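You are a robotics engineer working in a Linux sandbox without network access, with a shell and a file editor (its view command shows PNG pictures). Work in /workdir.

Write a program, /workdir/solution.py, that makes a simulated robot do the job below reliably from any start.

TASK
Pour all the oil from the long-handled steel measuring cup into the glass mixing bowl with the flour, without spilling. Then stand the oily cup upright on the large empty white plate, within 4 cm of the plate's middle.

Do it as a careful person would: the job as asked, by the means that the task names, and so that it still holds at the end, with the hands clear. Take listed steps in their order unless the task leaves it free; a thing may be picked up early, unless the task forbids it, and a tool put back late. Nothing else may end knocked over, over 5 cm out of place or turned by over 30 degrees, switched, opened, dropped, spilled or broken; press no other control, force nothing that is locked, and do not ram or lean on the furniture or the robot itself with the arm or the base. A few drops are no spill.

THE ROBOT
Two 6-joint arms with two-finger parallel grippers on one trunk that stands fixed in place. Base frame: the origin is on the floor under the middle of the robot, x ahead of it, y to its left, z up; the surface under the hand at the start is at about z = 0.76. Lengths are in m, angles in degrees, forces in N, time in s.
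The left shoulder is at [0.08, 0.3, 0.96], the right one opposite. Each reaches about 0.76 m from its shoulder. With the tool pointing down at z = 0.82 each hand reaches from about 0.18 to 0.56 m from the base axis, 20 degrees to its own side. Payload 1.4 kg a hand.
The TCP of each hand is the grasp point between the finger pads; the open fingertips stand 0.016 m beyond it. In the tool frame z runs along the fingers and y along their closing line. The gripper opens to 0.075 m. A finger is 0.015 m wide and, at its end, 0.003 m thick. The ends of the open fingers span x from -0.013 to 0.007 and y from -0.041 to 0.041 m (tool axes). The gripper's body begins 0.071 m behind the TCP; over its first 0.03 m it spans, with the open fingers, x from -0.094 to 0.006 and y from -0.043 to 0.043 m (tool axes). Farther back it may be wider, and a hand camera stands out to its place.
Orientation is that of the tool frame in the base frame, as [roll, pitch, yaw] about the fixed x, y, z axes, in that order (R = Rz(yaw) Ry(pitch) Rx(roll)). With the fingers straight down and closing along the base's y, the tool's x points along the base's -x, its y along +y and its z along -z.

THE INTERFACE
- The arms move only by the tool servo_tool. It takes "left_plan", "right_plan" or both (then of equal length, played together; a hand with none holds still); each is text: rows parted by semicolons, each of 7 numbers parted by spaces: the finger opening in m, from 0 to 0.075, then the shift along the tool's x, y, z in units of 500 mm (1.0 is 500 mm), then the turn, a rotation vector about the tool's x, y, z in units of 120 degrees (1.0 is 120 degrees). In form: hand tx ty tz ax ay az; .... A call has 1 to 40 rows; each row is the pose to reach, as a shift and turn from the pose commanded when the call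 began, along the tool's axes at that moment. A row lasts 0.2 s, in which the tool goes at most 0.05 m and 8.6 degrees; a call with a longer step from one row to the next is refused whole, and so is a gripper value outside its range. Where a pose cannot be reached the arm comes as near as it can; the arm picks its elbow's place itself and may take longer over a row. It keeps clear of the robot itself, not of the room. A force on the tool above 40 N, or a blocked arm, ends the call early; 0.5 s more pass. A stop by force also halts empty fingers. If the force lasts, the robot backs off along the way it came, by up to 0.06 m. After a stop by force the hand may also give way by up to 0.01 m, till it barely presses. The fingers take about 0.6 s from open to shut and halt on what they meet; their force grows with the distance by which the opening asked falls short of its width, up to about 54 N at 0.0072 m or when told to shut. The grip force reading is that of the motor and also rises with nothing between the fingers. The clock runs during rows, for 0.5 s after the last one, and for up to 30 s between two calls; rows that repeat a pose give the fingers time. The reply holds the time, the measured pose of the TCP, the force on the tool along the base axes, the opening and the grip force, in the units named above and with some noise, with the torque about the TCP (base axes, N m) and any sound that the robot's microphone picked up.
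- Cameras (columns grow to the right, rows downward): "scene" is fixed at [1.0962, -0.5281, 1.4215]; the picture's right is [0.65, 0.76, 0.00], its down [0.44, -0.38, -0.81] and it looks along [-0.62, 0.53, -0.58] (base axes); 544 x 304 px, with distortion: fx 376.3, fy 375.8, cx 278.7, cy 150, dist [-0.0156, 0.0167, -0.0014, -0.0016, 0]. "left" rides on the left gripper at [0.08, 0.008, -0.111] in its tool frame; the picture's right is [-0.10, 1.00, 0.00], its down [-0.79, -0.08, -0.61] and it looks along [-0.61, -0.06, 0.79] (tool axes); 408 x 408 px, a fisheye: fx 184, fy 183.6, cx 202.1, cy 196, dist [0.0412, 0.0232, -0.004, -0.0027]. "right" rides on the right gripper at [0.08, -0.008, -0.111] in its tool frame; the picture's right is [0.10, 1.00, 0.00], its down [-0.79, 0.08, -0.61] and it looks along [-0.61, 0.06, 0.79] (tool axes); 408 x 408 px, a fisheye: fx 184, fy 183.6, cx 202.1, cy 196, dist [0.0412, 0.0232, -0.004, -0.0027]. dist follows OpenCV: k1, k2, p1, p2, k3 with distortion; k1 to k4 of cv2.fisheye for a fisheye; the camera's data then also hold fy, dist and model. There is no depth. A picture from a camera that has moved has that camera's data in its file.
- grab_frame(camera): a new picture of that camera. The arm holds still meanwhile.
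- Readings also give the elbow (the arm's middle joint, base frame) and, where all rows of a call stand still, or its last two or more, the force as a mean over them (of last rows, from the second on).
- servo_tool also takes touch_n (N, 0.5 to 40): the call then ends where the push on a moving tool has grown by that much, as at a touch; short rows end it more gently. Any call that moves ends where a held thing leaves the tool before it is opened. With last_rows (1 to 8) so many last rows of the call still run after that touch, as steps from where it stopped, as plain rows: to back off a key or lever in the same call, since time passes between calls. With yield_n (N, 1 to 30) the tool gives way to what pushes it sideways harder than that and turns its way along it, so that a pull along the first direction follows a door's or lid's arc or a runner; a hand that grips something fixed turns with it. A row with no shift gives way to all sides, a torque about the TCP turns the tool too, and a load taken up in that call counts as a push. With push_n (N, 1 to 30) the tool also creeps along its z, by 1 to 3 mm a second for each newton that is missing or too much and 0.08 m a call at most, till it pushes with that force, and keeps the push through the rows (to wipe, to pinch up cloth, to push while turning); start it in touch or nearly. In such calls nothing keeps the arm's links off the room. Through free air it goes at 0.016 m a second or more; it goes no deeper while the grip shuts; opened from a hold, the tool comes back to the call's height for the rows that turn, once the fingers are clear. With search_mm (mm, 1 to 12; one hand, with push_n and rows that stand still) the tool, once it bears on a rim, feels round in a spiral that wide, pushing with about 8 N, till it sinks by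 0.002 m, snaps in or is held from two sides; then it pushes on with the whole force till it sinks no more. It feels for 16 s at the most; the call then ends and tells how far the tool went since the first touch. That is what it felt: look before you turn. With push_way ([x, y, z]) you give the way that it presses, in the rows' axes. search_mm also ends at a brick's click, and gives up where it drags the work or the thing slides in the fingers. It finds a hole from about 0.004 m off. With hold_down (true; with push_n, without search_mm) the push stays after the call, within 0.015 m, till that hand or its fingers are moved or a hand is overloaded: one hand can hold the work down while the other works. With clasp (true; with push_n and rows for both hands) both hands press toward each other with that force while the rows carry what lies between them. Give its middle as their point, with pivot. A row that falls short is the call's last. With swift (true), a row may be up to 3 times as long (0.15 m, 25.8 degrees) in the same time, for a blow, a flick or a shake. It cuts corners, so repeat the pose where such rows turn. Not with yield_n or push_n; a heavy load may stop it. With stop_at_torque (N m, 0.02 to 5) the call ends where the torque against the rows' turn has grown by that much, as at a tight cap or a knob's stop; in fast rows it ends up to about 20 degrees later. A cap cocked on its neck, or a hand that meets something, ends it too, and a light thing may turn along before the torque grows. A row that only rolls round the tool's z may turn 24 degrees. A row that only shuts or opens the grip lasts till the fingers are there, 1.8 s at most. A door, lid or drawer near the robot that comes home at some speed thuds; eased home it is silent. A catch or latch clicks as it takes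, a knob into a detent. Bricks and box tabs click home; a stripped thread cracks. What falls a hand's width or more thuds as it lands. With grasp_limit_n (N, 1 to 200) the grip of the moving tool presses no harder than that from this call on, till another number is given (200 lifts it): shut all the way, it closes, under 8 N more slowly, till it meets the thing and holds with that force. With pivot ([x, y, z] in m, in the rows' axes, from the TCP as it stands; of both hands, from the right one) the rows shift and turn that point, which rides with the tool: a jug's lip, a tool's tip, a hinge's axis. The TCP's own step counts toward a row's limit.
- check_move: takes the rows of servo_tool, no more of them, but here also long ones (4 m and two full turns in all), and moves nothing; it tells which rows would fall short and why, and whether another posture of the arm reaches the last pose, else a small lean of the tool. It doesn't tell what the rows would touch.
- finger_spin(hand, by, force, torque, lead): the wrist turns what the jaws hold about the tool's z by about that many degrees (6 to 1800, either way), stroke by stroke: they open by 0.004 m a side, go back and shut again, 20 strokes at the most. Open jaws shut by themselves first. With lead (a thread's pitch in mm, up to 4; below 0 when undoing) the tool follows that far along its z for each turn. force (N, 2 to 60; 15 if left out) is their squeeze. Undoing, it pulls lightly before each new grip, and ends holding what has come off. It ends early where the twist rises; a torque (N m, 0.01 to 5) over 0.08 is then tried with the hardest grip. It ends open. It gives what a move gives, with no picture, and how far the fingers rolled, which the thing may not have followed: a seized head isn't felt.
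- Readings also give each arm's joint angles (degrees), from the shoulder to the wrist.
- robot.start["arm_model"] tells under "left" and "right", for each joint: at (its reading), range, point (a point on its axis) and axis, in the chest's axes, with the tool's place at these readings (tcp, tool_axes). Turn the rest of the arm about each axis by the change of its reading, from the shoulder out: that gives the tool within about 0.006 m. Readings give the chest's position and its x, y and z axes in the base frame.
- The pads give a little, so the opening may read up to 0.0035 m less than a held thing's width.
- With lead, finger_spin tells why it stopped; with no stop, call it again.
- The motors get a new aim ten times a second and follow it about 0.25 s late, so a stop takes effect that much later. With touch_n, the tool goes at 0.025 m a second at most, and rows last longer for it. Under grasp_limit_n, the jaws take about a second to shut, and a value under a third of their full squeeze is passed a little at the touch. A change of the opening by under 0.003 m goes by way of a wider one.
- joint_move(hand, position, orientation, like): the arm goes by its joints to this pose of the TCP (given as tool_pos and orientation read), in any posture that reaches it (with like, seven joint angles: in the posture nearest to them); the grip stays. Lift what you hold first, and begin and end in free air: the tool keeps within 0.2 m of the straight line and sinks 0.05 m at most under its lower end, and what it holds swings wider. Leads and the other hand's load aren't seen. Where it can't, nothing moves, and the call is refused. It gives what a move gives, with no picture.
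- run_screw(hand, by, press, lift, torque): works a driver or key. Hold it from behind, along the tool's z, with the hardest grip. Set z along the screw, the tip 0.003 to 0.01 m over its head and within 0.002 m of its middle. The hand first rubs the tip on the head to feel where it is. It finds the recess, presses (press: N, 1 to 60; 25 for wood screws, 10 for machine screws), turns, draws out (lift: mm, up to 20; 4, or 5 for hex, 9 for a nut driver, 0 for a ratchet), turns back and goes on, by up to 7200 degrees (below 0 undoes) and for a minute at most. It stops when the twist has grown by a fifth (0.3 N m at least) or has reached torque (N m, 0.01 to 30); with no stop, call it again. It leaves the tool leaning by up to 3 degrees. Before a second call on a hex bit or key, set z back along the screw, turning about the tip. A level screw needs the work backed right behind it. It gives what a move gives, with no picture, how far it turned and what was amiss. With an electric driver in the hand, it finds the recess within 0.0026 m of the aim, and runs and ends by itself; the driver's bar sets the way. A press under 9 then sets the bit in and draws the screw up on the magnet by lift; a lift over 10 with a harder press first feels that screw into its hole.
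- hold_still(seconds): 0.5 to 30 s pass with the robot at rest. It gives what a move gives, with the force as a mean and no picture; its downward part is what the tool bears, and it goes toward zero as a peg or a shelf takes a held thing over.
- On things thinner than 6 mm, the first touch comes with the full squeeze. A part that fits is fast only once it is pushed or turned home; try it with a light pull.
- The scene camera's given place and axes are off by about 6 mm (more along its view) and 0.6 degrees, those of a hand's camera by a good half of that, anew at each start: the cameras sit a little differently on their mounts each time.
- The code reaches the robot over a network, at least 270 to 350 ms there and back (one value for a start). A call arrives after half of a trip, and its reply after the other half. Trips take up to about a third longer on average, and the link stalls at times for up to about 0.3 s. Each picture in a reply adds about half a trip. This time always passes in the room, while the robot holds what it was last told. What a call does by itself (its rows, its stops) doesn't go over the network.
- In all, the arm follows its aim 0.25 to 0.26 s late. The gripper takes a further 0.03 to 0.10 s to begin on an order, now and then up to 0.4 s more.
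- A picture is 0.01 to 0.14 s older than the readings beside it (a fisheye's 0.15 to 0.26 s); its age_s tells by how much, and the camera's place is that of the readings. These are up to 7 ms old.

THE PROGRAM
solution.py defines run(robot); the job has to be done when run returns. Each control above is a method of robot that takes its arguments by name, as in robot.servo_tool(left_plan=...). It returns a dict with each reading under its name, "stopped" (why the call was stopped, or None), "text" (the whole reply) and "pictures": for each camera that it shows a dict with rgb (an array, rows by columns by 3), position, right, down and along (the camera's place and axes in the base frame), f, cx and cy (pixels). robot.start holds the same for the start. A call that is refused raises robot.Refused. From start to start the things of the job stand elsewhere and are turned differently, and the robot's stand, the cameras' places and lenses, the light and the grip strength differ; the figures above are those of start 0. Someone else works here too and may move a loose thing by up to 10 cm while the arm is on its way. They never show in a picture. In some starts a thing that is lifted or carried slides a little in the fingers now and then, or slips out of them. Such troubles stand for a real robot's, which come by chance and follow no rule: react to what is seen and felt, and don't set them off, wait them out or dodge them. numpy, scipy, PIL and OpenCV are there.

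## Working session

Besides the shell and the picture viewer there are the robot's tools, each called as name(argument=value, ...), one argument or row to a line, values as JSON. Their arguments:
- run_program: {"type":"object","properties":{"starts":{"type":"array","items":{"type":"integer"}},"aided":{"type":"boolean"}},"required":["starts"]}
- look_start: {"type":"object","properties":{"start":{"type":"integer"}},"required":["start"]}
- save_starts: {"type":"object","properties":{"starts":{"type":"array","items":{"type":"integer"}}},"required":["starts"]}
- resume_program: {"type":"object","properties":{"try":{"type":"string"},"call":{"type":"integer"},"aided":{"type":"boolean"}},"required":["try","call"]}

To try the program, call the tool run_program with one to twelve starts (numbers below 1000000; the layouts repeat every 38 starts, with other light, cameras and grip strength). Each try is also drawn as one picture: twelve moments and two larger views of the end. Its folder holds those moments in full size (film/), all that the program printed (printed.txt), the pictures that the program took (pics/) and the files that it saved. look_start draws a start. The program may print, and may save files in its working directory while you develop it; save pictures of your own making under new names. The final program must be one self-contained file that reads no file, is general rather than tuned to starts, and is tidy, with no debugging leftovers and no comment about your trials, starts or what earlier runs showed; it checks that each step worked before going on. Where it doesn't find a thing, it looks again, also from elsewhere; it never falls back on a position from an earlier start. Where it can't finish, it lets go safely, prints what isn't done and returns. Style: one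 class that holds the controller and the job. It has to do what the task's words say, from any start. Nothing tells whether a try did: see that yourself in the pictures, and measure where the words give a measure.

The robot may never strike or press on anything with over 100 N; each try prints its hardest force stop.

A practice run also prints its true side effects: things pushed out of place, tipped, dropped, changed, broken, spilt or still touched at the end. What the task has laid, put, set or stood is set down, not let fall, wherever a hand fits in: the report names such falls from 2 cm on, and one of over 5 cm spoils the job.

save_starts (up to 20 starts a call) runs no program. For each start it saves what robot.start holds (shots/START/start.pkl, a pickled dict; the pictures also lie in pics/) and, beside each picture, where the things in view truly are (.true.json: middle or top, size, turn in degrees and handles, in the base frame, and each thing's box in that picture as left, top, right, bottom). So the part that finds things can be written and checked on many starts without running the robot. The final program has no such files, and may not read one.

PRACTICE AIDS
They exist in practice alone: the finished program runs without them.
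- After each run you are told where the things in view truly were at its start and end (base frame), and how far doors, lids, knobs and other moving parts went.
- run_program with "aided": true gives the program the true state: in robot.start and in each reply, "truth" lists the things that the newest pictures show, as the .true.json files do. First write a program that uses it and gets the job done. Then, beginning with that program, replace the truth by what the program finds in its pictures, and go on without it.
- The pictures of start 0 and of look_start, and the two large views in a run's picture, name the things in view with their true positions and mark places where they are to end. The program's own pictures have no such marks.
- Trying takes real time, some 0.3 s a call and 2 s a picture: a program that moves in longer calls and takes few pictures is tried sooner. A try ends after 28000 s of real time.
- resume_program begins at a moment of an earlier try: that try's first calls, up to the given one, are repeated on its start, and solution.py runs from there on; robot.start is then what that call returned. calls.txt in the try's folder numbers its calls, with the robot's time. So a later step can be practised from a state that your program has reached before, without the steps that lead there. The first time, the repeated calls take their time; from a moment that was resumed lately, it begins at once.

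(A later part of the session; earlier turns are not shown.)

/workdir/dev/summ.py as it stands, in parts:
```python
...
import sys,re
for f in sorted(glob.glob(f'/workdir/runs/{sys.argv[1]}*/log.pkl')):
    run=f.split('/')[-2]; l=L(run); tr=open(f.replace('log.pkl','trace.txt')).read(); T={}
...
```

run_program(
  starts=[228,229,230,231,232,233,234,235,236,237],
)

```text
start 228: the program ran to its end; ended at 248 s after 90 calls; force stops 0; side effects: none; picture: runs/027_start228/film.png
truly, at the start (base frame, m): measuring cup middle [0.753, 0.035, 0.786], turned 16.0 degrees; glass mixing bowl middle [0.631, -0.253, 0.805], turned 135.0 degrees; side plate middle [0.634, 0.204, 0.77], turned -142.0 degrees; striped place mat middle [0.33, -0.205, 0.761], turned -137.0 degrees; oil bottle middle [0.466, -0.257, 0.868], turned 135.0 degrees; bottle cap middle [0.466, -0.257, 0.97], turned 135.0 degrees; plate middle [0.512, -0.1, 0.776], turned 135.0 degrees; striped place mat middle [0.591, -0.492, 0.761], turned 135.0 degrees; striped place mat middle [0.374, -0.678, 0.761], turned 135.0 degrees
truly, at the end (base frame, m): measuring cup middle [0.673, 0.154, 0.792], turned 158.0 degrees; glass mixing bowl middle [0.631, -0.253, 0.805], turned 135.0 degrees; side plate middle [0.689, 0.146, 0.77], turned -142.0 degrees; bottle cap middle [0.466, -0.257, 0.97], turned 135.0 degrees; oil bottle middle [0.466, -0.257, 0.868], turned 135.0 degrees; striped place mat middle [0.33, -0.205, 0.761], turned -137.0 degrees; striped place mat middle [0.374, -0.678, 0.761], turned 135.0 degrees; striped place mat middle [0.591, -0.492, 0.761], turned 135.0 degrees; food cover middle [0.634, -0.613, 0.84], turned 128.0 degrees
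The cup stands on the plate; its oil is in the bowl.

start 229: the program ran to its end; ended at 242 s after 89 calls; force stops 0; side effects: none; picture: runs/027_start229/film.png
truly, at the start (base frame, m): measuring cup middle [0.469, -0.012, 0.786], turned 179.0 degrees; glass mixing bowl middle [0.733, 0.075, 0.805], turned -90.0 degrees; side plate middle [0.4, -0.208, 0.77], turned -106.0 degrees; whisk middle [0.594, 0.262, 0.779], turned -11.0 degrees; mug middle [0.32, 0.482, 0.804], turned -90.0 degrees; striped place mat middle [0.595, 0.263, 0.761], turned -90.0 degrees; measuring spoon middle [0.596, 0.197, 0.771], turned 131.0 degrees; egg middle [0.605, 0.121, 0.783], turned -86.0 degrees; baking powder packet middle [0.668, 0.428, 0.771], turned -89.0 degrees; plate middle [0.709, -0.117, 0.776], turned -90.0 degrees; tub lid middle [0.737, 0.488, 0.816], turned -90.0 degrees; margarine tub middle [0.737, 0.488, 0.788], turned -90.0 degrees; cereal bowl middle [0.32, 0.7, 0.794], turned -90.0 degrees
truly, at the end (base frame, m): measuring cup middle [0.396, -0.197, 0.792], turned 104.0 degrees; glass mixing bowl middle [0.732, 0.075, 0.805], turned -90.0 degrees; side plate middle [0.4, -0.208, 0.77], turned -106.0 degrees; whisk middle [0.594, 0.262, 0.779], turned -11.0 degrees; striped place mat middle [0.595, 0.263, 0.761], turned -90.0 degrees
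The cup stands on the plate; its oil is in the bowl.

start 230: the program ran to its end; ended at 158 s after 57 calls; force stops 0; side effects: none; picture: runs/027_start230/film.png
truly, at the start (base frame, m): measuring cup middle [0.605, 0.005, 0.786], turned 132.0 degrees; glass mixing bowl middle [0.596, -0.218, 0.805], turned 135.0 degrees; side plate middle [0.723, 0.255, 0.77], turned -83.0 degrees; oil bottle middle [0.431, -0.222, 0.868], turned 135.0 degrees; bottle cap middle [0.431, -0.222, 0.97], turned 135.0 degrees; striped place mat middle [0.556, -0.456, 0.761], turned 135.0 degrees; plate middle [0.476, -0.065, 0.776], turned 135.0 degrees; striped place mat middle [0.294, -0.17, 0.761], turned -137.0 degrees; egg middle [0.719, -0.16, 0.783], turned 139.0 degrees; food cover middle [0.599, -0.577, 0.84], turned 128.0 degrees; measuring spoon middle [0.778, -0.207, 0.771], turned -4.0 degrees; fried meat patty middle [0.681, -0.525, 0.773], turned -120.0 degrees; saucer middle [0.681, -0.524, 0.775], turned 135.0 degrees; striped place mat middle [0.826, -0.254, 0.761], turned 135.0 degrees; whisk middle [0.826, -0.252, 0.779], turned -146.0 degrees; striped place mat middle [0.338, -0.643, 0.761], turned 135.0 degrees
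truly, at the end (base frame, m): measuring cup middle [0.703, 0.259, 0.792], turned 173.0 degrees; glass mixing bowl middle [0.596, -0.217, 0.805], turned 135.0 degrees; side plate middle [0.723, 0.255, 0.77], turned -83.0 degrees; bottle cap middle [0.431, -0.222, 0.97], turned 135.0 degrees; oil bottle middle [0.431, -0.222, 0.868], turned 135.0 degrees; striped place mat middle [0.338, -0.643, 0.761], turned 135.0 degrees; striped place mat middle [0.556, -0.457, 0.761], turned 135.0 degrees; striped place mat middle [0.294, -0.17, 0.761], turned -137.0 degrees; food cover middle [0.599, -0.577, 0.84], turned 128.0 degrees
The cup stands on the plate; its oil is in the bowl.

start 231: the program ran to its end; ended at 151 s after 58 calls; force stops 0; side effects: none; picture: runs/027_start231/film.png
truly, at the start (base frame, m): measuring cup middle [0.559, 0.057, 0.786], turned 135.0 degrees; glass mixing bowl middle [0.596, -0.218, 0.805], turned 135.0 degrees; side plate middle [0.697, 0.187, 0.77], turned 51.0 degrees; oil bottle middle [0.431, -0.222, 0.868], turned 135.0 degrees; bottle cap middle [0.431, -0.222, 0.97], turned 135.0 degrees; striped place mat middle [0.556, -0.456, 0.761], turned 135.0 degrees; plate middle [0.476, -0.065, 0.776], turned 135.0 degrees; striped place mat middle [0.294, -0.17, 0.761], turned -137.0 degrees; egg middle [0.719, -0.16, 0.783], turned 139.0 degrees; measuring spoon middle [0.778, -0.207, 0.771], turned -4.0 degrees; food cover middle [0.599, -0.577, 0.84], turned 128.0 degrees; fried meat patty middle [0.681, -0.525, 0.773], turned -120.0 degrees; saucer middle [0.681, -0.524, 0.775], turned 135.0 degrees; striped place mat middle [0.826, -0.254, 0.761], turned 135.0 degrees; whisk middle [0.826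, -0.252, 0.779], turned -146.0 degrees; striped place mat middle [0.338, -0.643, 0.761], turned 135.0 degrees
truly, at the end (base frame, m): measuring cup middle [0.683, 0.196, 0.792], turned 158.0 degrees; glass mixing bowl middle [0.596, -0.217, 0.805], turned 135.0 degrees; side plate middle [0.697, 0.187, 0.77], turned 51.0 degrees; bottle cap middle [0.431, -0.222, 0.97], turned 135.0 degrees; oil bottle middle [0.431, -0.222, 0.868], turned 135.0 degrees; striped place mat middle [0.338, -0.643, 0.761], turned 135.0 degrees; striped place mat middle [0.556, -0.457, 0.761], turned 135.0 degrees; striped place mat middle [0.294, -0.17, 0.761], turned -137.0 degrees; food cover middle [0.599, -0.577, 0.84], turned 128.0 degrees
The cup stands on the plate; its oil is in the bowl.

start 232: the program ran to its end; ended at 149 s after 56 calls; force stops 0; side effects: none; picture: runs/027_start232/film.png
truly, at the start (base frame, m): measuring cup middle [0.606, 0.03, 0.786], turned 135.0 degrees; glass mixing bowl middle [0.596, -0.218, 0.805], turned 135.0 degrees; side plate middle [0.691, 0.244, 0.77], turned -11.0 degrees; oil bottle middle [0.431, -0.222, 0.868], turned 135.0 degrees; bottle cap middle [0.431, -0.222, 0.97], turned 135.0 degrees; striped place mat middle [0.556, -0.456, 0.761], turned 135.0 degrees; plate middle [0.476, -0.065, 0.776], turned 135.0 degrees; striped place mat middle [0.294, -0.17, 0.761], turned -137.0 degrees; egg middle [0.719, -0.16, 0.783], turned 139.0 degrees; food cover middle [0.599, -0.577, 0.84], turned 128.0 degrees; measuring spoon middle [0.778, -0.207, 0.771], turned -4.0 degrees; fried meat patty middle [0.681, -0.525, 0.773], turned -120.0 degrees; saucer middle [0.681, -0.524, 0.775], turned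 135.0 degrees; striped place mat middle [0.826, -0.254, 0.761], turned 135.0 degrees; whisk middle [0.826, -0.252, 0.779], turned -146.0 degrees; striped place mat middle [0.338, -0.643, 0.761], turned 135.0 degrees
truly, at the end (base frame, m): measuring cup middle [0.665, 0.256, 0.792], turned 161.0 degrees; glass mixing bowl middle [0.596, -0.217, 0.805], turned 135.0 degrees; side plate middle [0.691, 0.244, 0.77], turned -11.0 degrees; bottle cap middle [0.431, -0.222, 0.97], turned 135.0 degrees; oil bottle middle [0.431, -0.222, 0.868], turned 135.0 degrees; striped place mat middle [0.338, -0.643, 0.761], turned 135.0 degrees; striped place mat middle [0.556, -0.457, 0.761], turned 135.0 degrees; striped place mat middle [0.294, -0.17, 0.761], turned -137.0 degrees; food cover middle [0.599, -0.577, 0.84], turned 128.0 degrees
The cup stands on the plate; its oil is in the bowl.

start 233: the program ran to its end; ended at 314 s after 111 calls; force stops 0; side effects: none; picture: runs/027_start233/film.png
truly, at the start (base frame, m): measuring cup middle [0.74, 0.043, 0.786], turned 57.0 degrees; glass mixing bowl middle [0.596, -0.289, 0.805], turned 135.0 degrees; side plate middle [0.599, 0.183, 0.77], turned -140.0 degrees; oil bottle middle [0.431, -0.293, 0.868], turned 135.0 degrees; bottle cap middle [0.431, -0.293, 0.97], turned 135.0 degrees; plate middle [0.476, -0.135, 0.776], turned 135.0 degrees; striped place mat middle [0.294, -0.24, 0.761], turned -137.0 degrees; egg middle [0.719, -0.23, 0.783], turned 139.0 degrees; striped place mat middle [0.556, -0.527, 0.761], turned 135.0 degrees; measuring spoon middle [0.778, -0.278, 0.771], turned -4.0 degrees; striped place mat middle [0.826, -0.325, 0.761], turned 135.0 degrees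; fried meat patty middle [0.681, -0.596, 0.773], turned -120.0 degrees; saucer middle [0.681, -0.595, 0.775], turned 135.0 degrees; food cover middle [0.599, -0.648, 0.84], turned 128.0 degrees; whisk middle [0.826, -0.323, 0.779], turned -146.0 degrees
truly, at the end (base frame, m): measuring cup middle [0.575, 0.196, 0.792], turned 151.0 degrees; glass mixing bowl middle [0.596, -0.288, 0.805], turned 135.0 degrees; side plate middle [0.599, 0.183, 0.77], turned -139.0 degrees; bottle cap middle [0.431, -0.293, 0.97], turned 135.0 degrees; oil bottle middle [0.431, -0.293, 0.868], turned 135.0 degrees; striped place mat middle [0.294, -0.24, 0.761], turned -137.0 degrees; striped place mat middle [0.556, -0.527, 0.761], turned 135.0 degrees; food cover middle [0.599, -0.648, 0.84], turned 128.0 degrees; striped place mat middle [0.338, -0.713, 0.761], turned 135.0 degrees; plate middle [0.476, -0.135, 0.776], turned 135.0 degrees
The right arm was stopped: stopped in row 1 (right hand): the held thing left the tool; the commanded pose is now the measured one
The cup stands on the plate; its oil is in the bowl.

start 234: the program ran to its end; ended at 149 s after 55 calls; force stops 0; side effects: none; picture: runs/027_start234/film.png
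truly, at the start (base frame, m): measuring cup middle [0.617, 0.034, 0.786], turned 146.0 degrees; glass mixing bowl middle [0.631, -0.253, 0.805], turned 135.0 degrees; side plate middle [0.699, 0.247, 0.77], turned 156.0 degrees; striped place mat middle [0.33, -0.205, 0.761], turned -137.0 degrees; oil bottle middle [0.466, -0.257, 0.868], turned 135.0 degrees; bottle cap middle [0.466, -0.257, 0.97], turned 135.0 degrees; plate middle [0.512, -0.1, 0.776], turned 135.0 degrees; striped place mat middle [0.591, -0.492, 0.761], turned 135.0 degrees; striped place mat middle [0.374, -0.678, 0.761], turned 135.0 degrees
truly, at the end (base frame, m): measuring cup middle [0.675, 0.256, 0.792], turned 175.0 degrees; glass mixing bowl middle [0.631, -0.253, 0.805], turned 135.0 degrees; side plate middle [0.699, 0.247, 0.77], turned 156.0 degrees; bottle cap middle [0.466, -0.257, 0.97], turned 135.0 degrees; oil bottle middle [0.466, -0.257, 0.868], turned 135.0 degrees; striped place mat middle [0.33, -0.205, 0.761], turned -137.0 degrees; striped place mat middle [0.374, -0.678, 0.761], turned 135.0 degrees; striped place mat middle [0.591, -0.492, 0.761], turned 135.0 degrees; food cover middle [0.634, -0.613, 0.84], turned 128.0 degrees
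The cup stands on the plate; its oil is in the bowl.

start 235: the program ran to its end; ended at 155 s after 56 calls; force stops 0; side effects: none; picture: runs/027_start235/film.png
truly, at the start (base frame, m): measuring cup middle [0.606, 0.03, 0.786], turned 135.0 degrees; glass mixing bowl middle [0.596, -0.218, 0.805], turned 135.0 degrees; side plate middle [0.658, 0.225, 0.77], turned 134.0 degrees; oil bottle middle [0.431, -0.222, 0.868], turned 135.0 degrees; bottle cap middle [0.431, -0.222, 0.97], turned 135.0 degrees; striped place mat middle [0.556, -0.456, 0.761], turned 135.0 degrees; plate middle [0.476, -0.065, 0.776], turned 135.0 degrees; striped place mat middle [0.294, -0.17, 0.761], turned -137.0 degrees; egg middle [0.719, -0.16, 0.783], turned 139.0 degrees; food cover middle [0.599, -0.577, 0.84], turned 128.0 degrees; measuring spoon middle [0.778, -0.207, 0.771], turned -4.0 degrees; fried meat patty middle [0.681, -0.525, 0.773], turned -120.0 degrees; saucer middle [0.681, -0.524, 0.775], turned 135.0 degrees; striped place mat middle [0.826, -0.254, 0.761], turned 135.0 degrees; whisk middle [0.826, -0.252, 0.779], turned -146.0 degrees; striped place mat middle [0.338, -0.643, 0.761], turned 135.0 degrees
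truly, at the end (base frame, m): measuring cup middle [0.641, 0.218, 0.792], turned -166.0 degrees; glass mixing bowl middle [0.596, -0.217, 0.805], turned 135.0 degrees; side plate middle [0.658, 0.225, 0.77], turned 135.0 degrees; bottle cap middle [0.431, -0.222, 0.97], turned 135.0 degrees; oil bottle middle [0.431, -0.222, 0.868], turned 135.0 degrees; striped place mat middle [0.338, -0.643, 0.761], turned 135.0 degrees; striped place mat middle [0.556, -0.457, 0.761], turned 135.0 degrees; food cover middle [0.599, -0.577, 0.84], turned 128.0 degrees; striped place mat middle [0.294, -0.17, 0.761], turned -137.0 degrees
The cup stands on the plate; its oil is in the bowl.

start 236: the program ran to its end; ended at 155 s after 58 calls; force stops 0; side effects: none; picture: runs/027_start236/film.png
truly, at the start (base frame, m): measuring cup middle [0.642, 0.065, 0.786], turned 135.0 degrees; glass mixing bowl middle [0.631, -0.183, 0.805], turned 135.0 degrees; side plate middle [0.752, 0.257, 0.77], turned 32.0 degrees; oil bottle middle [0.466, -0.187, 0.868], turned 135.0 degrees; bottle cap middle [0.466, -0.187, 0.97], turned 135.0 degrees; striped place mat middle [0.33, -0.134, 0.761], turned -137.0 degrees; striped place mat middle [0.591, -0.421, 0.761], turned 135.0 degrees; plate middle [0.512, -0.029, 0.776], turned 135.0 degrees; striped place mat middle [0.374, -0.607, 0.761], turned 135.0 degrees; food cover middle [0.634, -0.542, 0.84], turned 128.0 degrees; fried meat patty middle [0.716, -0.49, 0.773], turned -120.0 degrees; saucer middle [0.717, -0.489, 0.775], turned 135.0 degrees; egg middle [0.754, -0.124, 0.783], turned 139.0 degrees; measuring spoon middle [0.814, -0.172, 0.771], turned -4.0 degrees
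truly, at the end (base frame, m): measuring cup middle [0.725, 0.265, 0.792], turned 172.0 degrees; glass mixing bowl middle [0.631, -0.182, 0.805], turned 135.0 degrees; side plate middle [0.752, 0.257, 0.77], turned 32.0 degrees; bottle cap middle [0.466, -0.187, 0.97], turned 135.0 degrees; oil bottle middle [0.466, -0.187, 0.868], turned 135.0 degrees; striped place mat middle [0.374, -0.607, 0.761], turned 135.0 degrees; striped place mat middle [0.591, -0.421, 0.761], turned 135.0 degrees; food cover middle [0.634, -0.542, 0.84], turned 128.0 degrees; striped place mat middle [0.33, -0.134, 0.761], turned -137.0 degrees
The cup stands on the plate; its oil is in the bowl.

start 237: the program ran to its end; ended at 152 s after 57 calls; force stops 0; side effects: none; picture: runs/027_start237/film.png
truly, at the start (base frame, m): measuring cup middle [0.606, 0.03, 0.786], turned 135.0 degrees; glass mixing bowl middle [0.596, -0.218, 0.805], turned 135.0 degrees; side plate middle [0.67, 0.234, 0.77], turned 18.0 degrees; oil bottle middle [0.431, -0.222, 0.868], turned 135.0 degrees; bottle cap middle [0.431, -0.222, 0.97], turned 135.0 degrees; striped place mat middle [0.556, -0.456, 0.761], turned 135.0 degrees; plate middle [0.476, -0.065, 0.776], turned 135.0 degrees; striped place mat middle [0.294, -0.17, 0.761], turned -137.0 degrees; egg middle [0.719, -0.16, 0.783], turned 139.0 degrees; measuring spoon middle [0.778, -0.207, 0.771], turned -4.0 degrees; food cover middle [0.599, -0.577, 0.84], turned 128.0 degrees; fried meat patty middle [0.681, -0.525, 0.773], turned -120.0 degrees; saucer middle [0.681, -0.524, 0.775], turned 135.0 degrees; striped place mat middle [0.826, -0.254, 0.761], turned 135.0 degrees; whisk middle [0.826,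 -0.252, 0.779], turned -146.0 degrees; striped place mat middle [0.338, -0.643, 0.761], turned 135.0 degrees
truly, at the end (base frame, m): measuring cup middle [0.665, 0.261, 0.792], turned 117.0 degrees; glass mixing bowl middle [0.596, -0.217, 0.805], turned 135.0 degrees; side plate middle [0.67, 0.234, 0.77], turned 18.0 degrees; bottle cap middle [0.431, -0.222, 0.97], turned 135.0 degrees; oil bottle middle [0.431, -0.222, 0.868], turned 135.0 degrees; striped place mat middle [0.338, -0.643, 0.761], turned 135.0 degrees; striped place mat middle [0.556, -0.457, 0.761], turned 135.0 degrees; striped place mat middle [0.294, -0.17, 0.761], turned -137.0 degrees; food cover middle [0.599, -0.577, 0.84], turned 128.0 degrees
The cup stands on the plate; its oil is in the bowl.
```

```bash
cd /workdir; cat > dev/meas.py <<'EOF'
import sys, numpy as np
# lines: start cx cy yaw px py
for l in sys.stdin:
    if not l.strip(): continue
    s,cx,cy,yaw,px,py=map(float,l.split()); m=np.array([cx-px,cy-py]); h=np.array([np.cos(np.radians(yaw)),np.sin(np.radians(yaw))])
    print(int(s),'mid %.0f axis %.0f'%(1e3*np.linalg.norm(m),1e3*np.linalg.norm(m-.0435*h)),end=' | ')
EOF
python3 dev/meas.py <<'EOF'
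228 .673 .154 158 .689 .146
229 .396 -.197 104 .4 -.208
230 .703 .259 173 .723 .255
231 .683 .196 158 .697 .187
232 .665 .256 161 .691 .244
233 .575 .196 151 .599 .183
234 .675 .256 175 .699 .247
235 .641 .218 -166 .658 .225
236 .725 .265 172 .752 .257
237 .665 .261 117 .67 .234
EOF
echo; ls runs/027_start233 runs/027_start233/pics | head -70; grep -n -v "servo_tool$" runs/027_start233/calls.txt | head -50
```

```text
228 mid 18 axis 26 | 229 mid 12 axis 32 | 230 mid 20 axis 23 | 231 mid 17 axis 27 | 232 mid 29 axis 15 | 233 mid 27 axis 16 | 234 mid 26 axis 20 | 235 mid 18 axis 25 | 236 mid 28 axis 16 | 237 mid 27 axis 19 | 
runs/027_start233:
calls.txt
film
film.png
pics
printed.txt
solution.py

runs/027_start233/pics:
000_left.json
000_left.png
000_right.json
000_right.png
000_scene.json
000_scene.png
009_scene.json
009_scene.png
012_scene.json
012_scene.png
014_right.json
014_right.png
017_right.json
017_right.png
019_right.json
019_right.png
037_scene.json
037_scene.png
040_scene.json
040_scene.png
042_right.json
042_right.png
045_right.json
045_right.png
047_right.json
047_right.png
057_scene.json
057_scene.png
075_scene.json
075_scene.png
078_scene.json
078_scene.png
080_right.json
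080_right.png
082_right.json
082_right.png
085_right.json
085_right.png
095_scene.json
095_scene.png
097_scene.json
097_scene.png
114_scene.json
114_scene.png
116_scene.json
116_scene.png
137_scene.json
137_scene.png
7:7 15.0 s grab_frame
9:9 30.9 s grab_frame
11:11 34.7 s grab_frame
13:13 38.5 s grab_frame
15:15 42.0 s grab_frame
28:28 75.1 s grab_frame
30:30 92.8 s grab_frame
32:32 95.7 s grab_frame
34:34 100.0 s grab_frame
36:36 103.5 s grab_frame
44:44 120.7 s grab_frame
58:58 161.8 s grab_frame
60:60 172.5 s grab_frame
62:62 175.9 s grab_frame
64:64 180.0 s grab_frame
66:66 183.7 s grab_frame
74:74 205.9 s grab_frame
76:76 214.0 s grab_frame
85:85 250.9 s hold_still
90:90 264.2 s grab_frame
92:92 271.6 s grab_frame
111:111 314.0 s grab_frame
```

View /workdir/runs/027_start233/film.png

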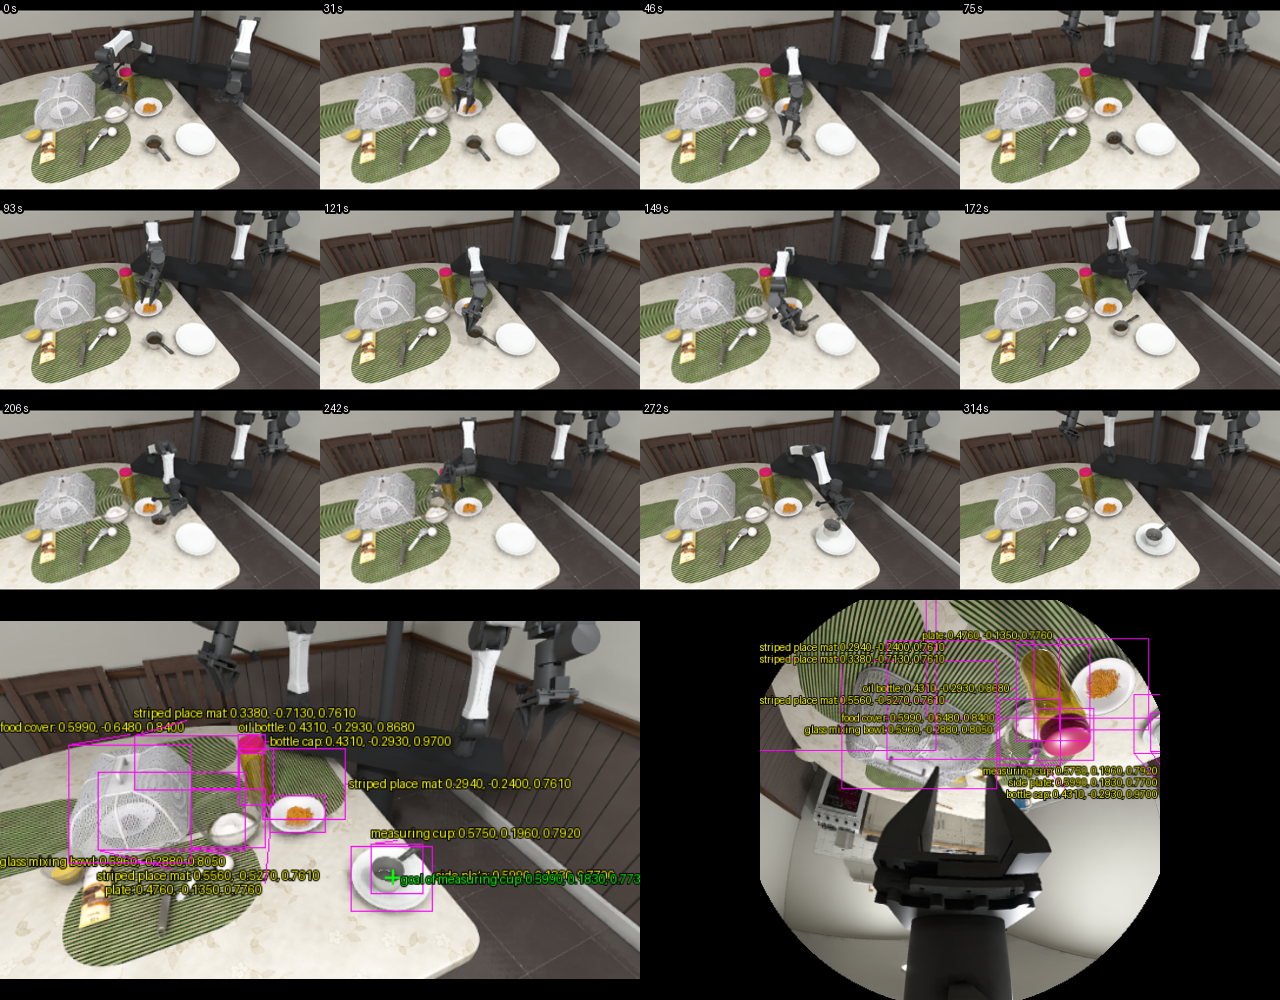

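```bash
cd /workdir && sed -n 15,28p runs/027_start233/calls.txt | tr '\n' ';'; cat > dev/ends.py <<'EOF'
# ends.py RUNPREFIX : first and last scene picture of each try, cropped round bowl..plate
import sys, glob, cv2, numpy as np
rows=[]
for r in sorted(glob.glob(f'/workdir/runs/{sys.argv[1]}*')):
    fs=sorted(glob.glob(r+'/pics/*_scene.png')); im=cv2.imread(fs[-1])[90:290,110:480]
    im=cv2.resize(im,None,fx=1.15,fy=1.15,interpolation=cv2.INTER_CUBIC); cv2.putText(im,r.split('start')[-1],(4,16),0,.55,(0,255,255),2); rows.append(im)
while len(rows)%3: rows.append(rows[0]*0)
cv2.imwrite(f'/workdir/out/ends_{sys.argv[1]}.png',np.vstack([np.hstack(rows[i:i+3]) for i in range(0,len(rows),3)]))
EOF
python3 dev/ends.py 027
```

```text
15 42.0 s grab_frame;16 46.0 s servo_tool;17 48.2 s servo_tool;18 51.5 s servo_tool;19 52.9 s servo_tool;20 55.7 s servo_tool;21 56.7 s servo_tool;22 60.3 s servo_tool;23 61.7 s servo_tool;24 63.1 s servo_tool;25 64.6 s servo_tool;26 67.5 s servo_tool;27 74.8 s servo_tool;28 75.1 s grab_frame;
```

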